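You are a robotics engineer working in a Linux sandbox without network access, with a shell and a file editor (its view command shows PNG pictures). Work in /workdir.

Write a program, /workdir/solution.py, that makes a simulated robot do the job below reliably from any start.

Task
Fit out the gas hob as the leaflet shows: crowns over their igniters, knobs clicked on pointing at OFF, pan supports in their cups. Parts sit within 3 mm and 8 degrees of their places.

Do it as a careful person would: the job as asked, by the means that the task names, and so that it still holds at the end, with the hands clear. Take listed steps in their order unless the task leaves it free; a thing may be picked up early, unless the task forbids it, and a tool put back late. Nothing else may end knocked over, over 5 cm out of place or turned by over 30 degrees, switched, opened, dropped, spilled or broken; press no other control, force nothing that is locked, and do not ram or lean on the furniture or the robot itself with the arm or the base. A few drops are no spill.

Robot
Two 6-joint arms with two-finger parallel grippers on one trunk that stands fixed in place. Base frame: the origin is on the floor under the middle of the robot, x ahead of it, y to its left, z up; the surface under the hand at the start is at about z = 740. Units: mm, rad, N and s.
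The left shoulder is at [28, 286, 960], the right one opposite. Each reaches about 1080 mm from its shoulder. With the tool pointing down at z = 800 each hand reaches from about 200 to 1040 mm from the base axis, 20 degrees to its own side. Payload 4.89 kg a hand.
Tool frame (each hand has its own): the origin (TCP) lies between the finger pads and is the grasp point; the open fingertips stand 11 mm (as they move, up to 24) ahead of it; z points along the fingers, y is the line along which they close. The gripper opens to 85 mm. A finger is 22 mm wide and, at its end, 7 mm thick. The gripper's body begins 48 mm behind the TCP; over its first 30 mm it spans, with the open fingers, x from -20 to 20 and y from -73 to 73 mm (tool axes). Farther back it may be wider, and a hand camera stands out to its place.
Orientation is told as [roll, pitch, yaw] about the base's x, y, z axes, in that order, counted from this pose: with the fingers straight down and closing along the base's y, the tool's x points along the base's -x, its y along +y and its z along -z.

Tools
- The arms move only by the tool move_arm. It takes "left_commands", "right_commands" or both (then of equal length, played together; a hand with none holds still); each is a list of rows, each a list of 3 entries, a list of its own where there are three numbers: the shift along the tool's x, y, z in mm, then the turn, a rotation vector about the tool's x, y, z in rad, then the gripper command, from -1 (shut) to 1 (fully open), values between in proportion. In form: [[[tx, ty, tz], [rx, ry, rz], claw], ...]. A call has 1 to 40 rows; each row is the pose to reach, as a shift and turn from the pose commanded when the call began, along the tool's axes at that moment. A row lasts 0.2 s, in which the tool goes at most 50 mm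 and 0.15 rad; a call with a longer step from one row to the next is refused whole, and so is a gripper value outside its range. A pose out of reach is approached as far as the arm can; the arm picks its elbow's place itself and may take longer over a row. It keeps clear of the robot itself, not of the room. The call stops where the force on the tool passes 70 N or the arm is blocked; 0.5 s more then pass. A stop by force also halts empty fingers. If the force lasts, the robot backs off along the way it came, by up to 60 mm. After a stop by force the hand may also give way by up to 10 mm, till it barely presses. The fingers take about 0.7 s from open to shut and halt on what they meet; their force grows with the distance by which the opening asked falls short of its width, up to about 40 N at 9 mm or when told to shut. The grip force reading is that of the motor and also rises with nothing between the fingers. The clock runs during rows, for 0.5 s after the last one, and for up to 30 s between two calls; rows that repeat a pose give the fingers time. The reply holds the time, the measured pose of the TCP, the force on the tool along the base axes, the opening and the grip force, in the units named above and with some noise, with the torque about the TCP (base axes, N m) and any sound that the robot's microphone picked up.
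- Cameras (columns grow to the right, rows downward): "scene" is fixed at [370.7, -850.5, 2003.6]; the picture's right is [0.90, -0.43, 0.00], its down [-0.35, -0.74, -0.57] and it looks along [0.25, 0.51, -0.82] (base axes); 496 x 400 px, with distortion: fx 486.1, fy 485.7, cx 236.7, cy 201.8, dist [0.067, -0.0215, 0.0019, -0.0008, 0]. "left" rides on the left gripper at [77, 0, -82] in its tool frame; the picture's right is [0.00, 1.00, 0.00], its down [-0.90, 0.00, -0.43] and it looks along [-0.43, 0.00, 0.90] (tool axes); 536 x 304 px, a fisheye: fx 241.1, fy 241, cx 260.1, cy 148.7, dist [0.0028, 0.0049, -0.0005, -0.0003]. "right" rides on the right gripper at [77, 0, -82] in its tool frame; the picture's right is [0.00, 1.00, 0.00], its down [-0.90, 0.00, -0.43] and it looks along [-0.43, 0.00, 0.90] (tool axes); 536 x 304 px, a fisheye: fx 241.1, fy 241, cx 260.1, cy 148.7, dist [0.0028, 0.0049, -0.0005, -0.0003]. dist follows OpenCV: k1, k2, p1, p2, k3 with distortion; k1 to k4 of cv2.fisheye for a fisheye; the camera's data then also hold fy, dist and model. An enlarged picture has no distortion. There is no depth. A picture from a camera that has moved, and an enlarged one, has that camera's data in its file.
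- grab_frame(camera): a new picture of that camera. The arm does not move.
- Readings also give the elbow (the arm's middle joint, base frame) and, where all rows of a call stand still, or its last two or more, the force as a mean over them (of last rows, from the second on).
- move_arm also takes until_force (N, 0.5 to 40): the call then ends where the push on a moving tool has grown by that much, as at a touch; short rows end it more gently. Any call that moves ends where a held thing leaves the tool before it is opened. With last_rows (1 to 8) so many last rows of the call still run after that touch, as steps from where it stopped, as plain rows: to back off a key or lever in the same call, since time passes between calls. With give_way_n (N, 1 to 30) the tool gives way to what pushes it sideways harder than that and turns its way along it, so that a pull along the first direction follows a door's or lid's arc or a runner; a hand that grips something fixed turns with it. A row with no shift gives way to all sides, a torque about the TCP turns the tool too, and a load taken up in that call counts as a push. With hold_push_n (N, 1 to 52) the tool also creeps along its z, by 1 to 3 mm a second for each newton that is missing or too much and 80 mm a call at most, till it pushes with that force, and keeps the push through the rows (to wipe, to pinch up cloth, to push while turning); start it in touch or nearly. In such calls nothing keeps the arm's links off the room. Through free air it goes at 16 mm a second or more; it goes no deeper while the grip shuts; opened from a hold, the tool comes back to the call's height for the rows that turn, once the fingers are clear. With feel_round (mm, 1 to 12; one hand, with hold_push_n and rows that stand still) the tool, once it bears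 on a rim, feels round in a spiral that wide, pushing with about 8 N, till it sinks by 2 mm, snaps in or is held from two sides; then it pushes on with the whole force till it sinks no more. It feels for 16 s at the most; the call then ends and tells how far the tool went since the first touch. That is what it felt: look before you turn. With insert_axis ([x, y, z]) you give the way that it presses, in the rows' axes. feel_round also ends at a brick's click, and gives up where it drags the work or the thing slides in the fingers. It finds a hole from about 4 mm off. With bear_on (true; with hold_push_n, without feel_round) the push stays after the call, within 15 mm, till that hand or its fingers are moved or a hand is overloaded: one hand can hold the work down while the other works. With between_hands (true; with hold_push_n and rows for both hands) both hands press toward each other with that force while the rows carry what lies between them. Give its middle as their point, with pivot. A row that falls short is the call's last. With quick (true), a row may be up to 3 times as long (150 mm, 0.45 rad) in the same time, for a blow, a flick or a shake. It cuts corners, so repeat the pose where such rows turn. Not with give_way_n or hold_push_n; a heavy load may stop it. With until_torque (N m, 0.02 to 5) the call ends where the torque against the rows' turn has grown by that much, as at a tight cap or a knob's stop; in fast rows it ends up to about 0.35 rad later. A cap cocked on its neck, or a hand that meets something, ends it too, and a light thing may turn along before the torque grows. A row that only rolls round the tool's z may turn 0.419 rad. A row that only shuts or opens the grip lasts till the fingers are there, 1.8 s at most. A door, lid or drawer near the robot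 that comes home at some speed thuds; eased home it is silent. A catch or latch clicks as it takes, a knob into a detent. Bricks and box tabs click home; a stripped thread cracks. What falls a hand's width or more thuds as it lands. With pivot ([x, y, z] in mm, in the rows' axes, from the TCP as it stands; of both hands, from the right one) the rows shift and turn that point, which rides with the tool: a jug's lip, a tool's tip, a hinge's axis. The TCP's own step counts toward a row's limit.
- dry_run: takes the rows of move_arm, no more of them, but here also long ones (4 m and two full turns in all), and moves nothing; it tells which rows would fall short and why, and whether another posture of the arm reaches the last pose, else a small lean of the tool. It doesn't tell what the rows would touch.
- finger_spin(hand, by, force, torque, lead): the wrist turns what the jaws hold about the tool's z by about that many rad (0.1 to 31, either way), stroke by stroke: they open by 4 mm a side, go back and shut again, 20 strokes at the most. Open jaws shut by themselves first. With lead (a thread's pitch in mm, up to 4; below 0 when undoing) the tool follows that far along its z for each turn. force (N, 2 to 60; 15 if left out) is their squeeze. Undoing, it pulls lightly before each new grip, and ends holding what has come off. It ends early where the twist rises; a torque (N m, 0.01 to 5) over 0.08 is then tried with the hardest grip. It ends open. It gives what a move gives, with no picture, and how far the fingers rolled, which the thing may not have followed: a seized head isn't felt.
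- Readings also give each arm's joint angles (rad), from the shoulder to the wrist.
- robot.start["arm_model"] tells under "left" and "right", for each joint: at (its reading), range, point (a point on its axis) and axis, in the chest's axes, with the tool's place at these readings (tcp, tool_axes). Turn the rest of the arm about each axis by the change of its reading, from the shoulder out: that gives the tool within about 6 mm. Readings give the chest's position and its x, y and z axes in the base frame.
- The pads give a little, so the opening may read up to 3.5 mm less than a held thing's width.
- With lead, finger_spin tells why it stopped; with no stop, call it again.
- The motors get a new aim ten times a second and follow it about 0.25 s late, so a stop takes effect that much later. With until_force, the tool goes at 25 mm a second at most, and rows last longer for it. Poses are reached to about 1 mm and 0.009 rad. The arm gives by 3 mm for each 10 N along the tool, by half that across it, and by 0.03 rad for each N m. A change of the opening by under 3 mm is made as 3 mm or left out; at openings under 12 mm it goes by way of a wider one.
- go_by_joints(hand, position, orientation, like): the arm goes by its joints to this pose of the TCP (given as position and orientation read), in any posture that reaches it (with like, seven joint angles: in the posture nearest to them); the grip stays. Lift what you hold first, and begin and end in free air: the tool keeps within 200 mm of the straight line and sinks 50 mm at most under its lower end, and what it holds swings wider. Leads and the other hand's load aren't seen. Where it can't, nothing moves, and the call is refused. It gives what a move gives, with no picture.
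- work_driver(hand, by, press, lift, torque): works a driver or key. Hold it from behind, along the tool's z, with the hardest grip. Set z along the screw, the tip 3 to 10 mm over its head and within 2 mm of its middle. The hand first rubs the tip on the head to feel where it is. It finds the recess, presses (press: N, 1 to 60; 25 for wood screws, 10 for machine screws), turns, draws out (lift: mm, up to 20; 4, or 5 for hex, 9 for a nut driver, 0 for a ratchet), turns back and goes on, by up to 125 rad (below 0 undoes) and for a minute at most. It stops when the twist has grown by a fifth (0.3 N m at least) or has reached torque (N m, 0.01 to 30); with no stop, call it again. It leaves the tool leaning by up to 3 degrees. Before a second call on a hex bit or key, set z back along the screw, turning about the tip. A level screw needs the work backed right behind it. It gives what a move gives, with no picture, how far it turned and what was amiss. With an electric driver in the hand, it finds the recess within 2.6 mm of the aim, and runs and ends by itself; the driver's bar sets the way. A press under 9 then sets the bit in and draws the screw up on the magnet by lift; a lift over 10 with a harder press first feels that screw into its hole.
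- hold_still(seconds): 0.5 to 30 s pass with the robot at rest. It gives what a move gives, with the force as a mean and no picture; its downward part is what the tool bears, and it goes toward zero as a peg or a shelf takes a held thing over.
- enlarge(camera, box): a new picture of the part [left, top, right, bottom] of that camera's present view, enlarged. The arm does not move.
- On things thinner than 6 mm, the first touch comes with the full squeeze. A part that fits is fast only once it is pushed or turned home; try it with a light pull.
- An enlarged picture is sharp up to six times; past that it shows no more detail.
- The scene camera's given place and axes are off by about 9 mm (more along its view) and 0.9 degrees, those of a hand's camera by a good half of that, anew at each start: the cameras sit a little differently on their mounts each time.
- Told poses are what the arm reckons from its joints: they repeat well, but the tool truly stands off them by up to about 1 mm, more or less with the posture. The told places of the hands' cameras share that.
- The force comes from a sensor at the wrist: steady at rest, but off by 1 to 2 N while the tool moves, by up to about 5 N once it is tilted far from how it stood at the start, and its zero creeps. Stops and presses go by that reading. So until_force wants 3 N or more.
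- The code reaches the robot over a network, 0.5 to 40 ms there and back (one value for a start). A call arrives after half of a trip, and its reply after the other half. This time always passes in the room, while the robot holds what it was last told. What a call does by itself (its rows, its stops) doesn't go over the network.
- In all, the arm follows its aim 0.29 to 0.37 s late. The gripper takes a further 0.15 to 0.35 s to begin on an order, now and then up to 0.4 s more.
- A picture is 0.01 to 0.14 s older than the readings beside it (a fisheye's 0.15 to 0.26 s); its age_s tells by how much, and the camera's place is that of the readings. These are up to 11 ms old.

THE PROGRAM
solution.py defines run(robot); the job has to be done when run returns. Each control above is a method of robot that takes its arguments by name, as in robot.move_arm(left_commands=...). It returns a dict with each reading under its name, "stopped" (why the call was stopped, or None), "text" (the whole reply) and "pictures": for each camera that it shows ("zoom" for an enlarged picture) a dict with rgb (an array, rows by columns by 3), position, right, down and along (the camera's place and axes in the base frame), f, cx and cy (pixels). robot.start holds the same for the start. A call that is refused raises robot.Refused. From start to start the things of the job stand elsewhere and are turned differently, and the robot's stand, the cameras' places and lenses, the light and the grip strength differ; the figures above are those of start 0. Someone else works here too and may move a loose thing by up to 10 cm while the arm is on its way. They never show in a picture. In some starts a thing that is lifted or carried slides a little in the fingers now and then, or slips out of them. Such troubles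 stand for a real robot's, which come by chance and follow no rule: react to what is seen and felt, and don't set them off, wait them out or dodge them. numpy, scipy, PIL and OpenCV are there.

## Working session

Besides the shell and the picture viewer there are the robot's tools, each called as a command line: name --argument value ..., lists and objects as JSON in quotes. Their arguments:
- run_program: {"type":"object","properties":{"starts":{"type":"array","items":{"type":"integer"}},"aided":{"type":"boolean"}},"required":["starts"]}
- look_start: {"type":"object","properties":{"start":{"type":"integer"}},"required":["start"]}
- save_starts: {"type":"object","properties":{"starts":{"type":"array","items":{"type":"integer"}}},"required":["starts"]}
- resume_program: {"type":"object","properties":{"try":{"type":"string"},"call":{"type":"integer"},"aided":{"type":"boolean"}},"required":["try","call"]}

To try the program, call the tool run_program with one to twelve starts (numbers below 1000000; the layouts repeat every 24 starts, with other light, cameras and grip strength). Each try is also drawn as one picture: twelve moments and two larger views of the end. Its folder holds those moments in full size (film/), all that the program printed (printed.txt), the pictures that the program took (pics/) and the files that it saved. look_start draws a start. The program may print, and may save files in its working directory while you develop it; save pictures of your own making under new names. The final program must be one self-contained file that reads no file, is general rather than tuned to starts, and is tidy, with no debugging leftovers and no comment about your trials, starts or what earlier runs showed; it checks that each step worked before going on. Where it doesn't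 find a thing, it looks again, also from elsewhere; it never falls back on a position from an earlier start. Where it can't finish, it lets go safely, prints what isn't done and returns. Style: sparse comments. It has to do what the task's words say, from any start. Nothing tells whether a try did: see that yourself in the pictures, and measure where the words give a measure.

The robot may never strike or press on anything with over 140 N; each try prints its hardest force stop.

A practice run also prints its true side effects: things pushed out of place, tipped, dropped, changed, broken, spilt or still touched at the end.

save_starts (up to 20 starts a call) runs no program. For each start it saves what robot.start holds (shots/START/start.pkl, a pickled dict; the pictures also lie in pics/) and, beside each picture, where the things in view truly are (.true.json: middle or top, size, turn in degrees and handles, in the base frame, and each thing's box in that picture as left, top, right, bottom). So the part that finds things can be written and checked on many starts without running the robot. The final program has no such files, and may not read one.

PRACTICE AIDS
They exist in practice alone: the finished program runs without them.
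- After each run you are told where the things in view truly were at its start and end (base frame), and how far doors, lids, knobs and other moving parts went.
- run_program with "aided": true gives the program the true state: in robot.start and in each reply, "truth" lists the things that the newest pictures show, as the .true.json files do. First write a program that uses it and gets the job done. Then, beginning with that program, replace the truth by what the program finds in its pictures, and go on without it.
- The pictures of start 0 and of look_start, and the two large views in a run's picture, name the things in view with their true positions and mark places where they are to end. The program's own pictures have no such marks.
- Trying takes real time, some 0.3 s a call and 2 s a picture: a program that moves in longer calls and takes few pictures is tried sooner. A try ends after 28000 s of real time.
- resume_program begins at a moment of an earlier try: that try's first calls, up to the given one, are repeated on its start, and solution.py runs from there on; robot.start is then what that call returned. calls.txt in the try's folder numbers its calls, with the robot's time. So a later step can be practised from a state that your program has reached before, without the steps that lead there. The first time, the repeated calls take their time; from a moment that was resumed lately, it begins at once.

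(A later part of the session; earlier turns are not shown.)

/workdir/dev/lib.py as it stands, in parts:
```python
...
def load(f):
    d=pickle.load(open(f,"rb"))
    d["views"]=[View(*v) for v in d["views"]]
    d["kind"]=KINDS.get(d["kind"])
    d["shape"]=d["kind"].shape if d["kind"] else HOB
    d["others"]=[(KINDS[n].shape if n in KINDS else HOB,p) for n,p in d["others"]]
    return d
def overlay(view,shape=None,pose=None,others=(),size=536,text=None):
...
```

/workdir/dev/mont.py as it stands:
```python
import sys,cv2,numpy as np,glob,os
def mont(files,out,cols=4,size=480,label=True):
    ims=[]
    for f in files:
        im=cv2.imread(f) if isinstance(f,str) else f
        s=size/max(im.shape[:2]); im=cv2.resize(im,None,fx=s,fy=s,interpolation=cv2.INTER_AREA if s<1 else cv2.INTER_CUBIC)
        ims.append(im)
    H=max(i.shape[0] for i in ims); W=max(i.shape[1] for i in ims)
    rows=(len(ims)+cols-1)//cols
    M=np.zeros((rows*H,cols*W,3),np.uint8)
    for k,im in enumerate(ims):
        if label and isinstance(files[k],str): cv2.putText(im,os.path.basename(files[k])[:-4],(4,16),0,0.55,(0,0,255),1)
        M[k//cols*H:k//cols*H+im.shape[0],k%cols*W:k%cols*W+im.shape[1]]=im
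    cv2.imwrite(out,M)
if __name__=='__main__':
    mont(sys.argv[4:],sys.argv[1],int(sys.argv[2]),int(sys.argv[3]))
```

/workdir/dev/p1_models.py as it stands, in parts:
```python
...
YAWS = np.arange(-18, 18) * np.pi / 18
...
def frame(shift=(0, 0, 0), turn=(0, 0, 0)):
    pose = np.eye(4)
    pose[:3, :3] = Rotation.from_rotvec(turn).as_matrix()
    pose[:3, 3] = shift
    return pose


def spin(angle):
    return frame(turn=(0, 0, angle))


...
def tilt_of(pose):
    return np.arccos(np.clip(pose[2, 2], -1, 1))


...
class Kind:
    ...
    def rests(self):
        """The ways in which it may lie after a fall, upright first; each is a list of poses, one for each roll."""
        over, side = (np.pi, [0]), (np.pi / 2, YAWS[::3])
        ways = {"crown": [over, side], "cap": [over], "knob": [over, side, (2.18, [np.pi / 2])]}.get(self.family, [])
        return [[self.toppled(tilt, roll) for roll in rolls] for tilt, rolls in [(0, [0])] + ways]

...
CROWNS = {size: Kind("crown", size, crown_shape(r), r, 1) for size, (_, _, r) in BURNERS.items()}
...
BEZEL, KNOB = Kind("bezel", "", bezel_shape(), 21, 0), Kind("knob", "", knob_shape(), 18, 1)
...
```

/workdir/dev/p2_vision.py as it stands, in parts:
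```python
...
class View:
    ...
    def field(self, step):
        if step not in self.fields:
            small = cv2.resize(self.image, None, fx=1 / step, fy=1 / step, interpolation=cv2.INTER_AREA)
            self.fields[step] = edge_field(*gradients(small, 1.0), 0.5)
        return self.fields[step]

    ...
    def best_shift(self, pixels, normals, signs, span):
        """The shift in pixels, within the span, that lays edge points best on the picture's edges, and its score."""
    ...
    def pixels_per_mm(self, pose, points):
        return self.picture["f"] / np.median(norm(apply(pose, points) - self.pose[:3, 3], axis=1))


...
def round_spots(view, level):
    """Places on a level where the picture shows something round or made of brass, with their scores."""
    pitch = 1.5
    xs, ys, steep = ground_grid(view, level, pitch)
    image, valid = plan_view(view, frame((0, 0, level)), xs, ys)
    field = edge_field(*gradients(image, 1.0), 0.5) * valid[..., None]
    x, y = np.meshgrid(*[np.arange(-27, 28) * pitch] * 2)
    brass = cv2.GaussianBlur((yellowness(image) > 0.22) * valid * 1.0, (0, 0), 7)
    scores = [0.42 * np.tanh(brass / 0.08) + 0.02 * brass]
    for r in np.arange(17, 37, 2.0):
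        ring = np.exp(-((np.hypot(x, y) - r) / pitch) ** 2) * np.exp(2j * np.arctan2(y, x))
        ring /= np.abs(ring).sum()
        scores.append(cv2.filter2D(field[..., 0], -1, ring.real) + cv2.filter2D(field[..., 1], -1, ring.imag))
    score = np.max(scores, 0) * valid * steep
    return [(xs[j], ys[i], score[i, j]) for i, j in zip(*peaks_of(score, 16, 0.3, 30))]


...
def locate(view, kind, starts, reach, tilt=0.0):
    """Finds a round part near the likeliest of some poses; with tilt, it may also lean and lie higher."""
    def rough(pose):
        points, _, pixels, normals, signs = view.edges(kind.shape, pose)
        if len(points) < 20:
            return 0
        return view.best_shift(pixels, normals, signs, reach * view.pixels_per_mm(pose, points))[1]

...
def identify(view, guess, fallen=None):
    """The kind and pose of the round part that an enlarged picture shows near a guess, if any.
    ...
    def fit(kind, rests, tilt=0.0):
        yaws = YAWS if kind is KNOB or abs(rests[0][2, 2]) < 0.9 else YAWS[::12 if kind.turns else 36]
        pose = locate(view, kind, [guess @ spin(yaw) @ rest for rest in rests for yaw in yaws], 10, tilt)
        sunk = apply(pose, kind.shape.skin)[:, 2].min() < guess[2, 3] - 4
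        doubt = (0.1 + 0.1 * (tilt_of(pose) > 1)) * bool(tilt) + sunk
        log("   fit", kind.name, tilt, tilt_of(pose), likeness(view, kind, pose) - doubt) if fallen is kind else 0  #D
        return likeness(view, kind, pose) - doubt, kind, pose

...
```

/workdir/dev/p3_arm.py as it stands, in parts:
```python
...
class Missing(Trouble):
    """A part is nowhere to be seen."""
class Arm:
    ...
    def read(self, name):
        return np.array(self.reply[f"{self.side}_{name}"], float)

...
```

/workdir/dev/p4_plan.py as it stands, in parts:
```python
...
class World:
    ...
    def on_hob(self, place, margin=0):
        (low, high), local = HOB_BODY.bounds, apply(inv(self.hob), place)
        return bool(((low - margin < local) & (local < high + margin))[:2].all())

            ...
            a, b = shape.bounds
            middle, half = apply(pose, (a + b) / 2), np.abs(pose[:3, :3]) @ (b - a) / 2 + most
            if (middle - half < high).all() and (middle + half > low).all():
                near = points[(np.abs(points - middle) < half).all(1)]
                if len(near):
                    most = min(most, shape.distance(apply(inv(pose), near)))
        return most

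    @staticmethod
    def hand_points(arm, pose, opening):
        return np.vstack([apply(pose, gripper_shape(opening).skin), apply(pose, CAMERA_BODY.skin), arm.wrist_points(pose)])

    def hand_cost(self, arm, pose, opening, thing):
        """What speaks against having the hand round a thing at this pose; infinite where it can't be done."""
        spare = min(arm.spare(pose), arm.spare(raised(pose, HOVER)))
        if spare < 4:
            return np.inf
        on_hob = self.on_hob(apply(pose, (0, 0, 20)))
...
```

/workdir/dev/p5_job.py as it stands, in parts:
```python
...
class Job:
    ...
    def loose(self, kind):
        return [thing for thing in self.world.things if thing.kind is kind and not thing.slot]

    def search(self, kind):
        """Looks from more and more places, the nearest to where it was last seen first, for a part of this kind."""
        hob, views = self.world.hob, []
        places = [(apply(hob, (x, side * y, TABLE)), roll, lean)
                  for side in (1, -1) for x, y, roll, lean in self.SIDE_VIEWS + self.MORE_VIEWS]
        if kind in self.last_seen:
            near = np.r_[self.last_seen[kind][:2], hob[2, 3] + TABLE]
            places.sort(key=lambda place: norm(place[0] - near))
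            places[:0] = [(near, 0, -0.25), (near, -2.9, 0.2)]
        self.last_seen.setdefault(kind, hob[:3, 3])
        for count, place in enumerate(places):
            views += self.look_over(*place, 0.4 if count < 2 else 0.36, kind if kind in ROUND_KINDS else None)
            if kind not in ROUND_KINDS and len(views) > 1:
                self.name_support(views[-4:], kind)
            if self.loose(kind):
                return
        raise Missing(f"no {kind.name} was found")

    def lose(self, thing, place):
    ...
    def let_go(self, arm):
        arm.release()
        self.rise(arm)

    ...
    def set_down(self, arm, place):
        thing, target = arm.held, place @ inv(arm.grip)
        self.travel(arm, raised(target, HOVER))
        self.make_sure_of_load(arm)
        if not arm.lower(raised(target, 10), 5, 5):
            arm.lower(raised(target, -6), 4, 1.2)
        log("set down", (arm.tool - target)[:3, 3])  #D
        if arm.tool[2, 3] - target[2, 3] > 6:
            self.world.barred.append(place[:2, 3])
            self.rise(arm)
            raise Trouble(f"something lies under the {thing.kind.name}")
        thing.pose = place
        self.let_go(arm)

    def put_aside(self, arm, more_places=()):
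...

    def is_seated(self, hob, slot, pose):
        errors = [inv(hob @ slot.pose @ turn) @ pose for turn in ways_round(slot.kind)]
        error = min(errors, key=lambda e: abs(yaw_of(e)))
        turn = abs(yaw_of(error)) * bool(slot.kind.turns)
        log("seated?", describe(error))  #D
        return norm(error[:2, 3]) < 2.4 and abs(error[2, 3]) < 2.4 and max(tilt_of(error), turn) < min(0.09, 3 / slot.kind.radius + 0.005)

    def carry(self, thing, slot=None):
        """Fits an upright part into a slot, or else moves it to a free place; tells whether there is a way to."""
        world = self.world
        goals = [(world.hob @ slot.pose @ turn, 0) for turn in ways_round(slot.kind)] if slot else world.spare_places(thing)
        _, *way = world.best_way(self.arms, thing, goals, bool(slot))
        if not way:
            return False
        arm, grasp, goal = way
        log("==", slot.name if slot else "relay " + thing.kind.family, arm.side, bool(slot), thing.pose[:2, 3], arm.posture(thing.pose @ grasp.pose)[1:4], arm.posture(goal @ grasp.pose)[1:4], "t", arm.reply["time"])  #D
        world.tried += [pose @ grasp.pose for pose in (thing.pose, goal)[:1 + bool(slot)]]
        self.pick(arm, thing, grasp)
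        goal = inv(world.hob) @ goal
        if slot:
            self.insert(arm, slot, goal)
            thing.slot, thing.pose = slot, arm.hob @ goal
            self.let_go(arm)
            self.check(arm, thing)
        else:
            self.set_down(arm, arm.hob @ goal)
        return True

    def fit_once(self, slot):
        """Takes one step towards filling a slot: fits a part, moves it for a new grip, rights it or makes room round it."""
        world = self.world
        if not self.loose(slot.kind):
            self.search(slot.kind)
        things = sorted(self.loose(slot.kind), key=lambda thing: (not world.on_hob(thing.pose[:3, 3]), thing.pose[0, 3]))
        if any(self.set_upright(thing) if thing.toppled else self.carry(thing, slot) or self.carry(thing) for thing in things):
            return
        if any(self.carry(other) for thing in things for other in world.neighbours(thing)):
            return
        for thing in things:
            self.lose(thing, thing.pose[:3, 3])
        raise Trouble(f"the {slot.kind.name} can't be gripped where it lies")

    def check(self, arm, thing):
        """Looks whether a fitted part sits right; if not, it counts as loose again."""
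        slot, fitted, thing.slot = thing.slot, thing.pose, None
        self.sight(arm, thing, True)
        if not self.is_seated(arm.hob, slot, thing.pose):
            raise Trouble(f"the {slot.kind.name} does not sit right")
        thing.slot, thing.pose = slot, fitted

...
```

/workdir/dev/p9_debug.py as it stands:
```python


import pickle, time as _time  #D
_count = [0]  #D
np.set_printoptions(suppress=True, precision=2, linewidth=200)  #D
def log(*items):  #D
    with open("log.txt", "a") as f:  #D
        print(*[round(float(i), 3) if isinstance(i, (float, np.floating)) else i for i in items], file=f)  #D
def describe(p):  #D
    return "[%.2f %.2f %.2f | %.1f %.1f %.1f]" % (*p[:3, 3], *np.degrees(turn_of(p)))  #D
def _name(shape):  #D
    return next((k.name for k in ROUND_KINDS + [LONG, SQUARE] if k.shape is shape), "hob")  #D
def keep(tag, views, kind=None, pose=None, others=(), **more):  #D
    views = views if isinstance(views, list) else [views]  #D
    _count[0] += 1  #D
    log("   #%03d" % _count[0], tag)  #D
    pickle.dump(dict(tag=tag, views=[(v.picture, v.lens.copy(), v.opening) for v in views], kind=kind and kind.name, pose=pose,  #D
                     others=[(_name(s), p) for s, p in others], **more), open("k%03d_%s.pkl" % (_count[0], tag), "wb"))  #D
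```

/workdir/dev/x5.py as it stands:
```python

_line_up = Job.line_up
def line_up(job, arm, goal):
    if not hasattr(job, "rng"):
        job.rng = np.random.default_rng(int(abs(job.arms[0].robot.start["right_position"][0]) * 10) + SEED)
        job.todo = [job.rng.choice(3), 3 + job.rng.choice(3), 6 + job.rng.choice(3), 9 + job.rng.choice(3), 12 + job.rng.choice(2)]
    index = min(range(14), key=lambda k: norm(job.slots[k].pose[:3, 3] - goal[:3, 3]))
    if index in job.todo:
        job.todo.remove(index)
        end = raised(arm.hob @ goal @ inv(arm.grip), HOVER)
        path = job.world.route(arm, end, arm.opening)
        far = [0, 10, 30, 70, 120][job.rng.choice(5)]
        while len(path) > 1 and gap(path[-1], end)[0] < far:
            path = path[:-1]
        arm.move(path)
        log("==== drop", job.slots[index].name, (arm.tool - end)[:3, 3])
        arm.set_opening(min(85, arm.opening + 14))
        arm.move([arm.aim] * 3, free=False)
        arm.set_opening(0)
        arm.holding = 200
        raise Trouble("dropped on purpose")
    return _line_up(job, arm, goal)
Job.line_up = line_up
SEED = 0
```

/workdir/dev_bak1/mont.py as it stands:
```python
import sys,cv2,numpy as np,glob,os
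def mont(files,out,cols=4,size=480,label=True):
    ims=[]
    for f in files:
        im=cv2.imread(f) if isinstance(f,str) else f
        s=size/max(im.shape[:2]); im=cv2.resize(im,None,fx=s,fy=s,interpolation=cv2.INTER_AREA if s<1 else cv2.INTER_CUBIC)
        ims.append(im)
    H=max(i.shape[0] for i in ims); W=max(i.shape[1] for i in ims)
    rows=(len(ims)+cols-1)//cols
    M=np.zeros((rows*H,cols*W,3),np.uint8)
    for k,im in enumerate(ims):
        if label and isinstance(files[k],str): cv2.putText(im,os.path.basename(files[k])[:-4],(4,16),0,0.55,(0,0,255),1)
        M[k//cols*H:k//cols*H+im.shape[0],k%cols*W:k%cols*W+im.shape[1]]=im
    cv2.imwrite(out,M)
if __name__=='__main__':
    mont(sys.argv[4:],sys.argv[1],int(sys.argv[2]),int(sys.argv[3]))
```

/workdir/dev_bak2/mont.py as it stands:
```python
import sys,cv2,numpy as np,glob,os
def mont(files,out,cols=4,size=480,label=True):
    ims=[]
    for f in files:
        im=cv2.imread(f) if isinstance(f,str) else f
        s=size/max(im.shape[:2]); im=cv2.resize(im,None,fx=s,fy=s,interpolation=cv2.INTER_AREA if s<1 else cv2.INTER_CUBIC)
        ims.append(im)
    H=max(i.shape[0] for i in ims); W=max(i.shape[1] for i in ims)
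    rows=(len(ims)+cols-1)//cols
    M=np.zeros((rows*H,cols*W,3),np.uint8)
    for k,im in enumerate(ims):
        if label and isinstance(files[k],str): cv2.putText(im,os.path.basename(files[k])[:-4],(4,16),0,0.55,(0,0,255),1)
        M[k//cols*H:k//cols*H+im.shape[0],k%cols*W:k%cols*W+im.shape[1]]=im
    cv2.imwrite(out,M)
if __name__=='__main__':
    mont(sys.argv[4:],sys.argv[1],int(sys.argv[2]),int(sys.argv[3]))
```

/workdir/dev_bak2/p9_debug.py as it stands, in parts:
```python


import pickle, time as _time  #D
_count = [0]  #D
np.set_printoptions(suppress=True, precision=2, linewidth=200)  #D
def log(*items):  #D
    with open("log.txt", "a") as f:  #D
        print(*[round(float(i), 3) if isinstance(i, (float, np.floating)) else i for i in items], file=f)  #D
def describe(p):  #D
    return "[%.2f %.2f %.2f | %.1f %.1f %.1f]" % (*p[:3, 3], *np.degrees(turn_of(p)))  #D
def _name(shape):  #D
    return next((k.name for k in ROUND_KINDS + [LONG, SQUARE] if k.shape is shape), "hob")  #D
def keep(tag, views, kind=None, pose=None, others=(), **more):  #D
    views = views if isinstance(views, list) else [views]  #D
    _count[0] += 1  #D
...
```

```bash
cd /workdir; python3 - <<'E'
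def sub(f,a,b):
    s=open(f).read(); assert s.count(a)==1,(f,a,s.count(a)); open(f,"w").write(s.replace(a,b))
J="dev/p5_job.py"; P="dev/p4_plan.py"; V="dev/p2_vision.py"
sub(V,'''        yaws = YAWS if kind is KNOB or abs(rests[0][2, 2]) < 0.9 else YAWS[::12 if kind.turns else 36]
        pose = locate(view, kind, [guess @ spin(yaw) @ rest for rest in rests for yaw in yaws], 10, tilt)
''','''        flat = abs(rests[0][2, 2]) > 0.9
        yaws = YAWS if kind is KNOB or not flat else YAWS[::12 if kind.turns else 36]
        leans = [np.eye(4)] + [frame((0, 0, 0.25 * kind.radius), 0.25 * spin(way)[:3, 0]) for way in YAWS[::4] if flat and tilt]
        pose = locate(view, kind, [guess @ lean @ spin(yaw) @ rest for lean, yaw, rest in product(leans, yaws, rests)], 10, tilt)
''')
sub(V,'''    scores = [0.42 * np.tanh(brass / 0.08) + 0.02 * brass]
    for r in np.arange(17, 37, 2.0):
        ring = np.exp(-((np.hypot(x, y) - r) / pitch) ** 2) * np.exp(2j * np.arctan2(y, x))
        ring /= np.abs(ring).sum()
        scores.append(cv2.filter2D(field[..., 0], -1, ring.real) + cv2.filter2D(field[..., 1], -1, ring.imag))
    score = np.max(scores, 0) * valid * steep
''','''
    def circles(r):
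        ring = np.exp(-((np.hypot(x, y) - r) / pitch) ** 2) * np.exp(2j * np.arctan2(y, x))
        ring /= np.abs(ring).sum()
        return np.maximum(cv2.filter2D(field[..., 0], -1, ring.real) + cv2.filter2D(field[..., 1], -1, ring.imag), 0)

    scores = [0.42 * np.tanh(brass / 0.08) + 0.02 * brass, np.sqrt(circles(10) * circles(21)), *map(circles, range(17, 37, 2))]
    score = np.max(scores, 0) * valid * steep
''')
sub(J,'''    def search(self, kind):
        """Looks from more and more places, the nearest to where it was last seen first, for a part of this kind."""
        hob, views = self.world.hob, []
''','''    def lacking(self, kind):
        return sum(slot.kind is kind for slot in self.slots) - sum(thing.kind is kind for thing in self.world.things)

    def search(self, kind):
        """Looks from more and more places, the nearest to where one was last seen first, till no part of a kind lacks."""
        hob, views = self.world.hob, []
''')
sub(J,'''            if self.loose(kind):
                return
        raise Missing(f"no {kind.name} was found")
''','''            if self.lacking(kind) <= 0:
                return
''')
sub(J,'''        if not self.loose(slot.kind):
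            self.search(slot.kind)
        things = sorted(self.loose(slot.kind), key=lambda thing: (not world.on_hob(thing.pose[:3, 3]), thing.pose[0, 3]))
''','''        if self.lacking(slot.kind) > 0:
            self.search(slot.kind)
        things = sorted(self.loose(slot.kind), key=lambda thing: (not world.on_hob(thing.pose[:3, 3]), thing.pose[0, 3]))
        if not things:
            raise Missing(f"no {slot.kind.name} was found")
''')
sub(J,"def is_seated(self, hob, slot, pose):","@staticmethod\n    def is_seated(hob, slot, pose, play):")
sub(J,"norm(error[:2, 3]) < 2.4 and abs(error[2, 3]) < 2.4 and","max(norm(error[:2, 3]), abs(error[2, 3])) < play and")
sub(J,"def check(self, arm, thing):","def check(self, arm, thing, play):")
sub(J,"self.is_seated(arm.hob, slot, thing.pose):","self.is_seated(arm.hob, slot, thing.pose, play):")
sub(J,'''            self.let_go(arm)
            self.check(arm, thing)''','''            self.let_go(arm)
            self.check(arm, thing, 2.4)''')
sub(J,"                        self.check(arm, thing)","                        self.check(arm, thing, 3.0)")
E
cat > dev/t4.py <<'E'
exec(open("/workdir/dev/lib.py").read())
def log(*a): print("   ",*a)
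def keep(*a,**k): pass
for f in ["025_start14/k093_survey","025_start14/k096_survey","025_start13/k027_survey"]:
    v=load(f"/workdir/runs/{f}.pkl")["views"][0]
    print(v.pose[:3,3],[(round(x),round(y),round(float(s),2)) for x,y,s in round_spots(v,792)])
fs=[]
for f in sorted(glob.glob("/workdir/runs/025_start13/k*_spot.pkl")):
    d=pickle.load(open(f,"rb"))
    if norm(d["guess"][:2,3]-(879,88))<22: fs.append(f)
print(len(fs))
ims=[]
for f in fs[:6]:
    d=load(f); t=time.time()
    r=identify(d["views"][0],d["guess"],CROWNS["medium"]); print(f[-14:],time.time()-t)
    if r: ims.append(overlay(d["views"][0],r[0].shape,r[1],(),400))
if ims: mont(ims,"/workdir/v/a.png",3,400)
E
python3 dev/t4.py
```

```text
[ 656.462 -100.84  1093.033] [(678, 81, 0.83), (540, 39, 0.68), (798, -144, 0.58), (540, -36, 0.51), (627, -446, 0.43), (703, -188, 0.39), (859, 76, 0.39), (618, -375, 0.35), (637, -318, 0.3)]
[ 684.604 -113.805 1092.091] [(678, 83, 0.82), (791, -144, 0.41), (540, -34, 0.4), (446, -72, 0.37), (459, -118, 0.36), (609, -375, 0.34), (540, -360, 0.34), (633, -441, 0.32)]
[ 779.224  122.185 1078.894] [(791, -103, 0.85), (881, 88, 0.81), (946, 350, 0.73), (946, 263, 0.59), (850, 122, 0.59), (1067, 11, 0.49), (830, 368, 0.4), (1082, 91, 0.34), (823, 448, 0.33), (940, 211, 0.33), (706, -176, 0.32), (1063, 145, 0.32), (1033, 67, 0.32), (1090, 137, 0.32), (1016, -40, 0.31), (1027, 148, 0.31), (881, -170, 0.3)]
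6
       fit medium crown 0.0 9.853938589910333e-07 0.5577810337185014
       fit medium crown 0.0 3.1415911619098726 0.4224407601916085
       fit medium crown 0.0 1.5707963696780944 -0.6977836302750686
       fit medium crown 0.2 0.23348920888617544 0.8473298991186148
       fit medium crown 0.2 2.917201968762256 0.25734636024450913
       fit medium crown 0.2 1.6280445398046484 -0.8392835664032363
    spot [881.364  87.825] medium crown 0.8473298991186148 [875.95 91.51 785.84 | 11.0 7.6 10.1]
/k030_spot.pkl 2.6848042011260986
       fit medium crown 0.0 2.922375676505783e-06 0.5402013605094144
       fit medium crown 0.0 3.1415922452327214 0.49887172086931103
       fit medium crown 0.0 1.5707963539995302 0.3700627535386765
       fit medium crown 0.2 0.2352329398828812 0.8960738852284044
       fit medium crown 0.2 2.967005940488678 0.47813966384552026
       fit medium crown 0.2 1.547186208085379 0.3961844197138315
    spot [878.771  87.943] medium crown 0.8960738852284044 [875.64 91.17 785.53 | 11.0 7.8 10.1]
/k036_spot.pkl 2.537980794906616
       fit medium crown 0.0 1.407114686909646e-06 0.4359304616932745
       fit medium crown 0.0 3.141589862772958 0.3929924012978736
       fit medium crown 0.0 1.570794348111291 0.35299690990051696
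       fit medium crown 0.2 0.23502699371020908 0.8765118792519603
       fit medium crown 0.2 2.9961604345723885 0.2540036301385362
       fit medium crown 0.2 1.5368737973369584 0.1754466332634516
    spot [881.55   86.778] medium crown 0.8765118792519603 [875.86 91.54 786.20 | 11.2 7.6 10.1]
/k042_spot.pkl 2.77168607711792
       fit medium crown 0.0 1.736992254364447e-06 0.5506044297257219
       fit medium crown 0.0 3.141590706035958 0.4569292217656972
       fit medium crown 0.0 1.5707962246072529 0.420118422890029
       fit medium crown 0.2 0.23350018985454477 0.838446190074397
       fit medium crown 0.2 2.926104420928497 0.3955928217770411
       fit medium crown 0.2 1.5658936360210958 0.2882545162863252
    spot [881.241  88.209] medium crown 0.838446190074397 [876.21 91.63 785.90 | 11.0 7.6 10.1]
/k234_spot.pkl 2.719092607498169
       fit medium crown 0.0 9.424321830774833e-07 0.4752815796349077
       fit medium crown 0.0 3.1415917665012523 0.5240037474781282
       fit medium crown 0.0 1.57079607389942 0.35438765670202504
       fit medium crown 0.2 0.2342432182434128 0.9082747249675663
       fit medium crown 0.2 2.9749068820733764 0.5035405721353396
       fit medium crown 0.2 1.593254675367456 0.40111635895234005
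    spot [879.36   87.528] medium crown 0.9082747249675663 [875.39 91.11 785.55 | 11.0 7.7 10.1]
/k240_spot.pkl 2.65861177444458
       fit medium crown 0.0 2.4830897264419257e-06 0.4639711500175237
       fit medium crown 0.0 3.1415898324650575 0.4193838997225879
       fit medium crown 0.0 1.5707948739978042 0.26353011393846737
       fit medium crown 0.2 0.23494064663089279 0.8857219673837335
       fit medium crown 0.2 2.9795432432920768 0.33087660207041497
       fit medium crown 0.2 1.5419068975501686 0.18926820612606882
    spot [881.916  87.943] medium crown 0.8857219673837335 [876.24 91.37 785.92 | 11.2 7.5 10.1]
/k244_spot.pkl 2.735869884490967
```

```bash
cd /workdir; python3 - <<'E'
exec(open("/workdir/dev/lib.py").read())
def log(*a): print("   ",*a)
def keep(*a,**k): pass
ims=[]
for f in sorted(glob.glob("/workdir/runs/025_start12/k*_spot.pkl")):
    d=pickle.load(open(f,"rb"))
    if norm(d["guess"][:2,3]-(356,387))<25:
        d=load(f); print(f[-14:],d["guess"][:3,3]); r=identify(d["views"][0],d["guess"],KNOB)
        ims.append(overlay(d["views"][0],d["shape"],d["pose"],(),400,f[-14:]))
n=0
for f in sorted(glob.glob("/workdir/runs/025_start12/k*_survey.pkl"))[8:]:
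    v=load(f)["views"][0]
    if norm(v.pose[:2,3]-(356,387))<250:
        print(f[-16:],v.pose[:3,3],[(round(x),round(y),round(float(s),2)) for x,y,s in round_spots(v,792) if np.hypot(x-356,y-387)<60])
        if n<3: ims.append(overlay(v,size=400,text=f[-16:])); n+=1
mont(ims[:6],"/workdir/v/a.png",3,400)
E
```

```text
/k124_spot.pkl [359.289 387.287 781.145]
       fit knob 0.0 4.017790783260123e-07 0.2922536877584537
       fit knob 0.0 3.141591702129939 0.1351565266294813
       fit knob 0.0 1.5707940817223671 0.7089522491614781
       fit knob 0.0 2.1799988178473173 0.30438311688311687
       fit knob 0.2 0.2770342851137056 0.28551476898566364
       fit knob 0.2 2.779322587969879 -0.934120885668707
       fit knob 0.2 1.5522446370799106 -0.3374589266155531
       fit knob 0.2 1.9989486709043205 0.8714285714285714
    spot [359.289 387.287] knob 0.8714285714285714 [359.81 377.51 799.58 | -27.3 143.5 93.3]
/k131_spot.pkl [354.242 384.862 781.145]
       fit knob 0.0 4.991332955492854e-07 0.2030148393784964
       fit knob 0.0 3.141592380853762 0.19576921702718214
       fit knob 0.0 1.5707971076778076 0.4616477272727273
       fit knob 0.0 2.179999481674972 0.23940352014800395
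       fit knob 0.2 0.33372384080015055 -0.7647419854331634
       fit knob 0.2 2.836298872314302 0.09970546101830224
       fit knob 0.2 1.5705613109477832 0.32660753880266075
       fit knob 0.2 2.200650080735709 0.25457647981876125
    spot [354.242 384.862] knob 0.4616477272727273 [345.23 382.31 798.99 | -24.4 87.5 -22.6]
/k135_spot.pkl [355.76  386.922 781.145]
       fit knob 0.0 3.2917740992269846e-07 0.3453687888597604
       fit knob 0.0 3.1415925978347534 0.20883442888676573
       fit knob 0.0 1.5707955829363702 0.33279220779220775
       fit knob 0.0 2.1800001603799926 0.27460442972213855
       fit knob 0.2 0.32803375901773635 0.28643503299983275
       fit knob 0.2 2.821972910613438 0.07287737462591698
       fit knob 0.2 1.5628666695507467 0.3546536796536796
       fit knob 0.2 2.276903644341302 -0.8143218723137382
    spot [355.76  386.922] knob 0.3546536796536796 [355.30 369.89 800.33 | -70.6 -67.8 -71.0]
/k140_spot.pkl [354.262 386.438 781.145]
       fit knob 0.0 2.421152116249794e-07 0.25334796162120904
       fit knob 0.0 3.14159249172175 0.24320139627334747
       fit knob 0.0 1.5707959713012714 0.38473970688997366
       fit knob 0.0 2.1799997425685813 0.2735705898238089
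       fit knob 0.2 0.3946524482015766 0.23986726383758963
       fit knob 0.2 2.795049631781819 0.04324417674988004
       fit knob 0.2 1.6862833034511169 0.24912559417700936
       fit knob 0.2 2.116513963585628 0.2273590091443189
    spot [354.262 386.438] knob 0.38473970688997366 [344.57 384.98 799.15 | 69.1 69.6 69.6]
/k122_survey.pkl [ 384.844  415.842 1089.889] [(359, 388, 0.59), (389, 415, 0.57)]
/k129_survey.pkl [ 381.077  342.697 1089.698] [(390, 341, 0.91), (388, 414, 0.74), (355, 386, 0.53)]
/k132_survey.pkl [ 403.549  365.711 1088.354] [(390, 341, 0.91), (390, 416, 0.82), (355, 386, 0.51)]
/k136_survey.pkl [ 438.43   307.105 1089.987] [(388, 414, 0.88), (390, 341, 0.8), (354, 386, 0.58)]
/k141_survey.pkl [ 438.817  524.027 1089.79 ] [(389, 416, 0.82)]
```

View /workdir/v/a.png

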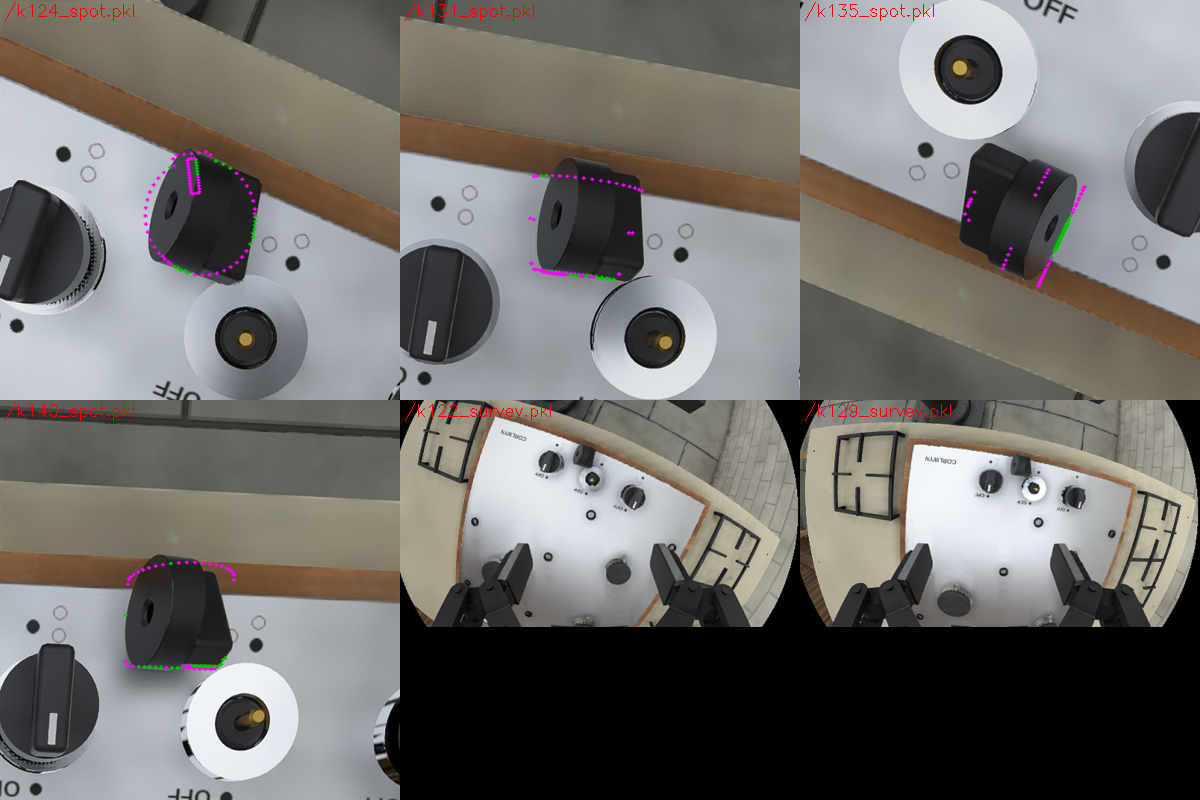

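```bash
cd /workdir; cat dev/t2.py; python3 - <<'E'
def sub(f,a,b):
    s=open(f).read(); assert s.count(a)==1,(f,a,s.count(a)); open(f,"w").write(s.replace(a,b))
V="dev/p2_vision.py"; M="dev/p1_models.py"; J="dev/p5_job.py"
sub(V,"        return view.best_shift(pixels, normals, signs, reach * view.pixels_per_mm(pose, points))[1]","        return np.sqrt(len(points)) * view.best_shift(pixels, normals, signs, reach * view.pixels_per_mm(pose, points))[1]")
sub(M,"[over, side, (2.18, [np.pi / 2])]","[over, side, (2.05, np.pi / 2 + np.array([-0.3, 0, 0.3]))]")
sub(J,"0.4 if count < 2 else 0.36, kind","0.35, kind")
sub(J,"for count, place in enumerate(places):","for place in places:")
E
cat > dev/t4.py <<'E'
exec(open("/workdir/dev/lib.py").read())
def log(*a):
    if a[0]=="spot": print("   ",*a)
def keep(*a,**k): pass
ims=[]
for n in (124,131,135,140):
    d=load(f"/workdir/runs/025_start12/k{n}_spot.pkl"); t=time.time(); r=identify(d["views"][0],d["guess"],KNOB); print(n,round(time.time()-t,1), r and tilt_of(r[1]))
    if r: ims.append(overlay(d["views"][0],r[0].shape,r[1],(),400))
mont(ims,"/workdir/v/a.png",4,400)
E
python3 dev/t4.py
```

```text
exec(open("/workdir/dev/lib.py").read())
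last=[]
log=lambda *a: last.append(a); keep=lambda *a,**k: None
fs=sorted(glob.glob("/workdir/runs/020*/k*_lying.pkl"))+sorted(glob.glob("/workdir/runs/018*/k*_lying.pkl"))[:2]
for f in fs:
    d=load(f); v=d["views"][-1]
    kind=d["kind"]; c=apply(d["pose"],(0,0,kind.waist))
    sp=[s for s in round_spots(d["views"][0],d["level"]+TABLE+10) if np.hypot(s[0]-c[0],s[1]-c[1])<30]
    guess=frame((*(sp[0][:2] if sp else c[:2]+3),d["level"]+TABLE))
    t=time.time(); r=identify(v,guess,kind)
    print(f[-14:-10],kind.name,np.round(sp[:1],2),"->",last[-1][2],round(last[-1][3],2),last[-1][4],round(time.time()-t,1))
C=[("014_start4",51),("014_start4",59),("015_start14",14),("015_start16",11),("015_start16",22),("015_start16",25),("015_start16",79),("015_start16",40),("015_start16",44),("015_start16",47),("015_start16",77),("015_start9",40),("015_start9",46),("014_start6",16),("015_start10",11)]
for r,k in C:
    d=load(f"/workdir/runs/{r}/k{k:03d}_spot.pkl"); out=[]
    for kind in (CAPS["small"],CROWNS["small"],CROWNS["medium"],KNOB,BEZEL):
        identify(d["views"][0],d["guess"],kind); out.append(f"{last[-1][2]} {last[-1][3]:.2f} {last[-1][4].split()[2]}")
    print(r,k,sorted(set(out)))
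    spot [359.289 387.287] knob 0.8714285714285714 [359.81 377.51 799.56 | -27.2 143.5 93.3]
124 3.8 1.9989606147687122
    spot [354.242 384.862] knob 0.8529608006672227 [355.49 374.30 797.65 | -33.9 122.4 99.4]
131 3.8 1.7801380131485887
    spot [355.76  386.922] knob 0.877788191190253 [355.91 373.77 797.91 | -33.7 122.6 99.6]
135 3.8 1.779404106636363
    spot [354.262 386.438] knob 0.7639464751468723 [354.95 374.66 797.88 | -99.1 -27.9 -22.2]
140 3.9 1.780359422914814
```

```bash
cd /workdir; python3 dev/t2.py 2>&1 | cut -c1-190; sed -i 's/^SEED = 0/SEED = 1/' dev/x5.py; cat dev/p[1-5]_*.py dev/p9_debug.py dev/x5.py > solution.py; python3 -m py_compile solution.py
```

```text
k054 knob [[ 534.84 -545.56    0.78]] -> knob 1.14 [536.23 -544.37 768.07 | -76.1 163.1 -0.0] 1.5
k055 knob [[ 533.69 -544.34    0.78]] -> knob 0.94 [535.37 -543.78 768.07 | 173.5 -47.8 -0.0] 1.5
k056 knob [[ 535.98 -545.15    0.81]] -> knob 0.99 [535.58 -544.41 768.07 | 74.4 163.9 -0.0] 1.5
k057 medium crown [[536.27 572.9    0.81]] -> medium crown 0.92 [536.79 576.38 765.97 | 49.7 166.7 -24.9] 2.6
k058 medium crown [[535.75 572.5    0.92]] -> medium crown 1.11 [536.80 575.76 765.38 | 49.6 166.9 -25.0] 2.8
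k059 medium crown [[538.72 583.41   0.64]] -> medium crown 0.77 [536.54 576.42 767.30 | 50.0 166.8 -25.6] 2.9
k060 knob [[ 668.35 -544.56    0.71]] -> knob 0.78 [677.57 -547.83 757.91 | 68.9 -120.7 -61.2] 3.6
k061 knob [[ 669.48 -543.77    0.71]] -> small cap 0.43 [665.18 -541.51 740.27 | -0.0 0.0 -180.0] 3.6
k062 knob [[ 669.38 -543.43    0.72]] -> knob 0.74 [677.63 -548.30 758.21 | 70.7 -120.9 -63.5] 3.7
k063 small crown [[666.89 573.96   0.35]] -> small crown 1.3 [682.78 583.95 760.96 | -21.3 -94.4 64.2] 1.2
k064 small crown [[678.18 584.58   0.4 ]] -> small crown 1.13 [683.06 583.51 760.96 | -20.7 -94.4 63.7] 1.1
k065 small crown [[670.38 580.69   0.43]] -> small crown 0.36 [664.57 575.63 760.78 | 75.8 82.6 106.5] 2.5
k043 knob [[576.01 573.01   0.69]] -> knob 0.74 [584.08 578.69 757.55 | 111.8 -64.7 -33.2] 3.5
k044 knob [[578.61 574.57   0.77]] -> knob 0.75 [583.86 577.40 759.05 | 110.8 -64.4 -32.9] 3.8
014_start4 51 ['medium cap 0.40 740.35', 'small crown 0.51 775.55']
014_start4 59 ['knob 0.26 740.35', 'knob 0.56 758.20', 'medium crown 0.48 776.87', 'small crown 0.52 771.68']
015_start14 14 ['medium crown 1.04 740.84']
015_start16 11 ['medium crown 1.01 741.18']
015_start16 22 ['small crown 0.95 741.18']
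015_start16 25 ['small crown 0.93 741.18']
015_start16 79 ['knob 0.53 757.80', 'medium crown 0.18 739.96', 'medium crown 0.35 776.48', 'small crown 0.32 760.68']
015_start16 40 ['small cap 0.40 782.36', 'small cap 0.53 780.49']
015_start16 44 ['knob 0.27 782.36', 'medium crown 0.33 802.36', 'small cap 0.28 796.36', 'small crown 0.47 811.89']
015_start16 47 ['small cap 0.48 782.36', 'small cap 0.57 781.96']
015_start16 77 ['knob 0.27 782.36', 'knob 0.28 800.20', 'medium crown 0.33 802.36', 'small crown 0.39 802.36']
015_start9 40 ['small cap 0.72 740.88', 'small cap 0.96 754.88']
015_start9 46 ['small cap 0.43 740.88', 'small cap 0.98 754.88']
014_start6 16 ['large cap 0.96 740.95']
015_start10 11 ['small cap 0.94 740.36']
```

run_program --starts '[30,34,36,37,38,42]' --aided true

```text
start 30: the program ran to its end; ended at 1093 s after 565 calls; force stops 0; side effects: none; picture: runs/026_start30/film.png
truly, at the start (base frame, mm): small burner crown middle [790.0, -170.0, 750.0], turned 83.0 degrees; small burner cap middle [865.0, -197.0, 747.0], turned 162.0 degrees; medium burner crown middle [758.0, -302.0, 750.0], turned -95.0 degrees; medium burner cap middle [1044.0, -304.0, 747.0], turned -61.0 degrees; large burner crown middle [736.0, -435.0, 750.0], turned -174.0 degrees; large burner cap middle [890.0, -318.0, 747.0], turned -162.0 degrees; knob bezel middle [975.0, -449.0, 744.0], turned -97.0 degrees; knob bezel middle [952.0, -207.0, 744.0], turned -122.0 degrees; knob bezel middle [914.0, -474.0, 744.0], turned 10.0 degrees; long pan support middle [625.0, 553.0, 763.0], turned -155.0 degrees; square pan support middle [567.0, -290.0, 763.0], turned -98.0 degrees; hob knob middle [961.0, 453.0, 754.0], turned 116.0 degrees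; hob knob middle [891.0, 515.0, 754.0], turned -180.0 degrees; hob knob middle [1025.0, 546.0, 754.0], turned 6.0 degrees
truly, at the end (base frame, mm): small burner crown middle [669.0, 223.0, 793.0], turned -90.0 degrees; small burner cap middle [675.0, 223.0, 803.0], turned -168.0 degrees; medium burner crown middle [845.0, 224.0, 793.0], turned -89.0 degrees; medium burner cap middle [852.0, 223.0, 803.0], turned 3.0 degrees; large burner crown middle [785.0, 7.0, 793.0], turned -90.0 degrees; large burner cap middle [791.0, 7.0, 803.0], turned -102.0 degrees; knob bezel middle [540.0, 40.0, 786.0], turned -58.0 degrees; knob bezel middle [540.0, 115.0, 786.0], turned -91.0 degrees; knob bezel middle [540.0, 190.0, 786.0], turned 57.0 degrees; long pan support middle [765.0, 223.0, 805.0], turned 90.0 degrees; square pan support middle [792.0, 6.0, 805.0], turned -90.0 degrees; hob knob middle [540.0, 115.0, 808.0], turned -90.0 degrees; hob knob middle [540.0, 190.0, 808.0], turned -90.0 degrees; hob knob middle [540.0, 40.0, 808.0], turned -90.0 degrees
The hob is fitted out.

start 34: the program ran to its end; ended at 3233 s after 1338 calls; force stops 0; side effects: none; picture: runs/026_start34/film.png
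truly, at the start (base frame, mm): small burner crown middle [792.0, -339.0, 750.0], turned -67.0 degrees; small burner cap middle [549.0, -543.0, 747.0], turned -177.0 degrees; medium burner crown middle [748.0, -441.0, 750.0], turned -176.0 degrees; medium burner cap middle [963.0, -372.0, 747.0], turned -2.0 degrees; large burner crown middle [798.0, -563.0, 750.0], turned -50.0 degrees; large burner cap middle [968.0, -568.0, 747.0], turned -69.0 degrees; knob bezel middle [1078.0, -387.0, 744.0], turned 144.0 degrees; knob bezel middle [978.0, -474.0, 744.0], turned -41.0 degrees; knob bezel middle [870.0, -346.0, 744.0], turned 94.0 degrees; long pan support middle [640.0, 328.0, 763.0], turned -93.0 degrees; square pan support middle [595.0, -407.0, 763.0], turned -92.0 degrees; hob knob middle [888.0, 262.0, 754.0], turned -74.0 degrees; hob knob middle [1046.0, 300.0, 754.0], turned 90.0 degrees; hob knob middle [908.0, 416.0, 754.0], turned -110.0 degrees
truly, at the end (base frame, mm): small burner crown middle [669.0, 73.0, 793.0], turned -89.0 degrees; small burner cap middle [676.0, 72.0, 803.0], turned -70.0 degrees; medium burner crown middle [844.0, 73.0, 793.0], turned -90.0 degrees; medium burner cap middle [851.0, 73.0, 803.0], turned 28.0 degrees; large burner crown middle [784.0, -143.0, 793.0], turned -90.0 degrees; large burner cap middle [792.0, -143.0, 803.0], turned 55.0 degrees; knob bezel middle [540.0, -110.0, 786.0], turned -57.0 degrees; knob bezel middle [540.0, -35.0, 786.0], turned 0.0 degrees; knob bezel middle [540.0, 40.0, 786.0], turned 112.0 degrees; long pan support middle [765.0, 74.0, 805.0], turned -90.0 degrees; square pan support middle [716.0, -272.0, 785.0], turned -102.0 degrees; hob knob middle [623.0, 224.0, 753.0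], turned 79.0 degrees; hob knob middle [540.0, -35.0, 808.0], turned -90.0 degrees; hob knob middle [540.0, 40.0, 808.0], turned -90.0 degrees
Not fitted: right knob, square support.

start 36: the program ran to its end; ended at 1044 s after 573 calls; force stops 0; side effects: none; picture: runs/026_start36/film.png
truly, at the start (base frame, mm): small burner crown middle [607.0, 113.0, 750.0], turned 152.0 degrees; small burner cap middle [683.0, 80.0, 747.0], turned -67.0 degrees; medium burner crown middle [597.0, 12.0, 750.0], turned 94.0 degrees; medium burner cap middle [698.0, 3.0, 747.0], turned -85.0 degrees; large burner crown middle [525.0, -116.0, 750.0], turned 23.0 degrees; large burner cap middle [814.0, 64.0, 747.0], turned -117.0 degrees; knob bezel middle [976.0, 93.0, 744.0], turned 50.0 degrees; knob bezel middle [672.0, -99.0, 744.0], turned -150.0 degrees; knob bezel middle [857.0, -81.0, 744.0], turned -105.0 degrees; long pan support middle [507.0, 792.0, 763.0], turned -90.0 degrees; square pan support middle [411.0, 61.0, 763.0], turned -87.0 degrees; hob knob middle [805.0, 738.0, 754.0], turned 46.0 degrees; hob knob middle [854.0, 798.0, 754.0], turned -83.0 degrees; hob knob middle [718.0, 949.0, 754.0], turned -71.0 degrees
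truly, at the end (base frame, mm): small burner crown middle [520.0, 524.0, 793.0], turned -90.0 degrees; small burner cap middle [526.0, 524.0, 803.0], turned -17.0 degrees; medium burner crown middle [694.0, 522.0, 793.0], turned -91.0 degrees; medium burner cap middle [701.0, 523.0, 803.0], turned -36.0 degrees; large burner crown middle [634.0, 307.0, 793.0], turned -91.0 degrees; large burner cap middle [642.0, 308.0, 803.0], turned 154.0 degrees; knob bezel middle [390.0, 340.0, 786.0], turned -100.0 degrees; knob bezel middle [390.0, 490.0, 786.0], turned -90.0 degrees; knob bezel middle [390.0, 415.0, 786.0], turned -68.0 degrees; long pan support middle [615.0, 524.0, 805.0], turned -90.0 degrees; square pan support middle [642.0, 308.0, 805.0], turned -90.0 degrees; hob knob middle [390.0, 415.0, 808.0], turned -91.0 degrees; hob knob middle [390.0, 340.0, 808.0], turned -90.0 degrees; hob knob middle [390.0, 490.0, 808.0], turned -90.0 degrees
The hob is fitted out.

start 37: the program ran to its end; ended at 1245 s after 637 calls; force stops 0; side effects: none; picture: runs/026_start37/film.png
truly, at the start (base frame, mm): small burner crown middle [700.0, -296.0, 750.0], turned 37.0 degrees; small burner cap middle [720.0, -393.0, 747.0], turned 77.0 degrees; medium burner crown middle [804.0, -368.0, 750.0], turned -118.0 degrees; medium burner cap middle [917.0, -532.0, 747.0], turned -60.0 degrees; large burner crown middle [787.0, -549.0, 750.0], turned -59.0 degrees; large burner cap middle [1098.0, -221.0, 747.0], turned -87.0 degrees; knob bezel middle [951.0, -297.0, 744.0], turned 84.0 degrees; knob bezel middle [871.0, -278.0, 744.0], turned -36.0 degrees; knob bezel middle [1071.0, -340.0, 744.0], turned 65.0 degrees; long pan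 support middle [705.0, 413.0, 763.0], turned 96.0 degrees; square pan support middle [558.0, -366.0, 763.0], turned 178.0 degrees; hob knob middle [971.0, 281.0, 754.0], turned 51.0 degrees; hob knob middle [976.0, 390.0, 754.0], turned 68.0 degrees; hob knob middle [976.0, 481.0, 754.0], turned 179.0 degrees
truly, at the end (base frame, mm): small burner crown middle [670.0, 123.0, 793.0], turned -90.0 degrees; small burner cap middle [678.0, 123.0, 803.0], turned 47.0 degrees; medium burner crown middle [845.0, 122.0, 793.0], turned -90.0 degrees; medium burner cap middle [852.0, 121.0, 803.0], turned -105.0 degrees; large burner crown middle [785.0, -93.0, 793.0], turned -90.0 degrees; large burner cap middle [792.0, -94.0, 803.0], turned 3.0 degrees; knob bezel middle [540.0, 14.0, 786.0], turned 121.0 degrees; knob bezel middle [540.0, 90.0, 786.0], turned 62.0 degrees; knob bezel middle [540.0, -60.0, 786.0], turned -135.0 degrees; long pan support middle [765.0, 122.0, 805.0], turned 90.0 degrees; square pan support middle [792.0, -93.0, 805.0], turned 90.0 degrees; hob knob middle [540.0, 90.0, 808.0], turned -90.0 degrees; hob knob middle [540.0, -60.0, 808.0], turned -89.0 degrees; hob knob middle [540.0, 15.0, 808.0], turned -90.0 degrees
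The hob is fitted out.

start 38: the program ran to its end; ended at 2613 s after 1037 calls; force stops 0; side effects: none; picture: runs/026_start38/film.png
truly, at the start (base frame, mm): small burner crown middle [704.0, -322.0, 750.0], turned 28.0 degrees; small burner cap middle [803.0, -317.0, 747.0], turned 162.0 degrees; medium burner crown middle [719.0, -420.0, 750.0], turned -103.0 degrees; medium burner cap middle [822.0, -428.0, 747.0], turned -77.0 degrees; large burner crown middle [592.0, -605.0, 750.0], turned -49.0 degrees; large burner cap middle [814.0, -557.0, 747.0], turned 14.0 degrees; knob bezel middle [902.0, -401.0, 744.0], turned 161.0 degrees; knob bezel middle [991.0, -387.0, 744.0], turned 122.0 degrees; knob bezel middle [901.0, -482.0, 744.0], turned -125.0 degrees; long pan support middle [653.0, 357.0, 763.0], turned -93.0 degrees; square pan support middle [563.0, -433.0, 763.0], turned -88.0 degrees; hob knob middle [981.0, 306.0, 754.0], turned 152.0 degrees; hob knob middle [1003.0, 235.0, 754.0], turned 81.0 degrees; hob knob middle [923.0, 401.0, 754.0], turned -96.0 degrees
truly, at the end (base frame, mm): small burner crown middle [670.0, 73.0, 793.0], turned -90.0 degrees; small burner cap middle [678.0, 74.0, 803.0], turned -98.0 degrees; medium burner crown middle [845.0, 73.0, 793.0], turned -90.0 degrees; medium burner cap middle [852.0, 73.0, 803.0], turned -37.0 degrees; large burner crown middle [785.0, -143.0, 793.0], turned -90.0 degrees; large burner cap middle [791.0, -143.0, 803.0], turned 84.0 degrees; knob bezel middle [540.0, -35.0, 786.0], turned -152.0 degrees; knob bezel middle [540.0, -110.0, 786.0], turned 142.0 degrees; knob bezel middle [540.0, 40.0, 786.0], turned -86.0 degrees; long pan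 support middle [759.0, 125.0, 804.0], turned -94.0 degrees; square pan support middle [793.0, -143.0, 805.0], turned 180.0 degrees; hob knob middle [540.0, -110.0, 808.0], turned -90.0 degrees; hob knob middle [540.0, -35.0, 808.0], turned -90.0 degrees; hob knob middle [540.0, 40.0, 808.0], turned -90.0 degrees
Not fitted: long support.

start 42: the program ran to its end; ended at 1554 s after 749 calls; force stops 0; side effects: none; picture: runs/026_start42/film.png
truly, at the start (base frame, mm): small burner crown middle [750.0, -375.0, 750.0], turned -144.0 degrees; small burner cap middle [850.0, -375.0, 747.0], turned 55.0 degrees; medium burner crown middle [750.0, -464.0, 750.0], turned -107.0 degrees; medium burner cap middle [966.0, -389.0, 747.0], turned 69.0 degrees; large burner crown middle [632.0, -645.0, 750.0], turned -82.0 degrees; large burner cap middle [822.0, -591.0, 747.0], turned -178.0 degrees; knob bezel middle [1044.0, -577.0, 744.0], turned -4.0 degrees; knob bezel middle [858.0, -459.0, 744.0], turned -42.0 degrees; knob bezel middle [975.0, -555.0, 744.0], turned -134.0 degrees; long pan support middle [653.0, 319.0, 763.0], turned -90.0 degrees; square pan support middle [557.0, -483.0, 763.0], turned -87.0 degrees; hob knob middle [877.0, 213.0, 754.0], turned -28.0 degrees; hob knob middle [958.0, 427.0, 754.0], turned -117.0 degrees; hob knob middle [767.0, 454.0, 754.0], turned 28.0 degrees
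truly, at the end (base frame, mm): small burner crown middle [671.0, 24.0, 793.0], turned -89.0 degrees; small burner cap middle [678.0, 24.0, 803.0], turned 165.0 degrees; medium burner crown middle [844.0, 22.0, 793.0], turned -91.0 degrees; medium burner cap middle [851.0, 22.0, 803.0], turned -17.0 degrees; large burner crown middle [785.0, -194.0, 793.0], turned -91.0 degrees; large burner cap middle [791.0, -194.0, 803.0], turned -109.0 degrees; knob bezel middle [540.0, -160.0, 786.0], turned 179.0 degrees; knob bezel middle [540.0, -10.0, 786.0], turned -1.0 degrees; knob bezel middle [540.0, -85.0, 786.0], turned -99.0 degrees; long pan support middle [765.0, 22.0, 805.0], turned -90.0 degrees; square pan support middle [792.0, -193.0, 805.0], turned -90.0 degrees; hob knob middle [540.0, -85.0, 808.0], turned -90.0 degrees; hob knob middle [540.0, -160.0, 808.0], turned -90.0 degrees; hob knob middle [540.0, -10.0, 808.0], turned -90.0 degrees
The hob is fitted out.
```

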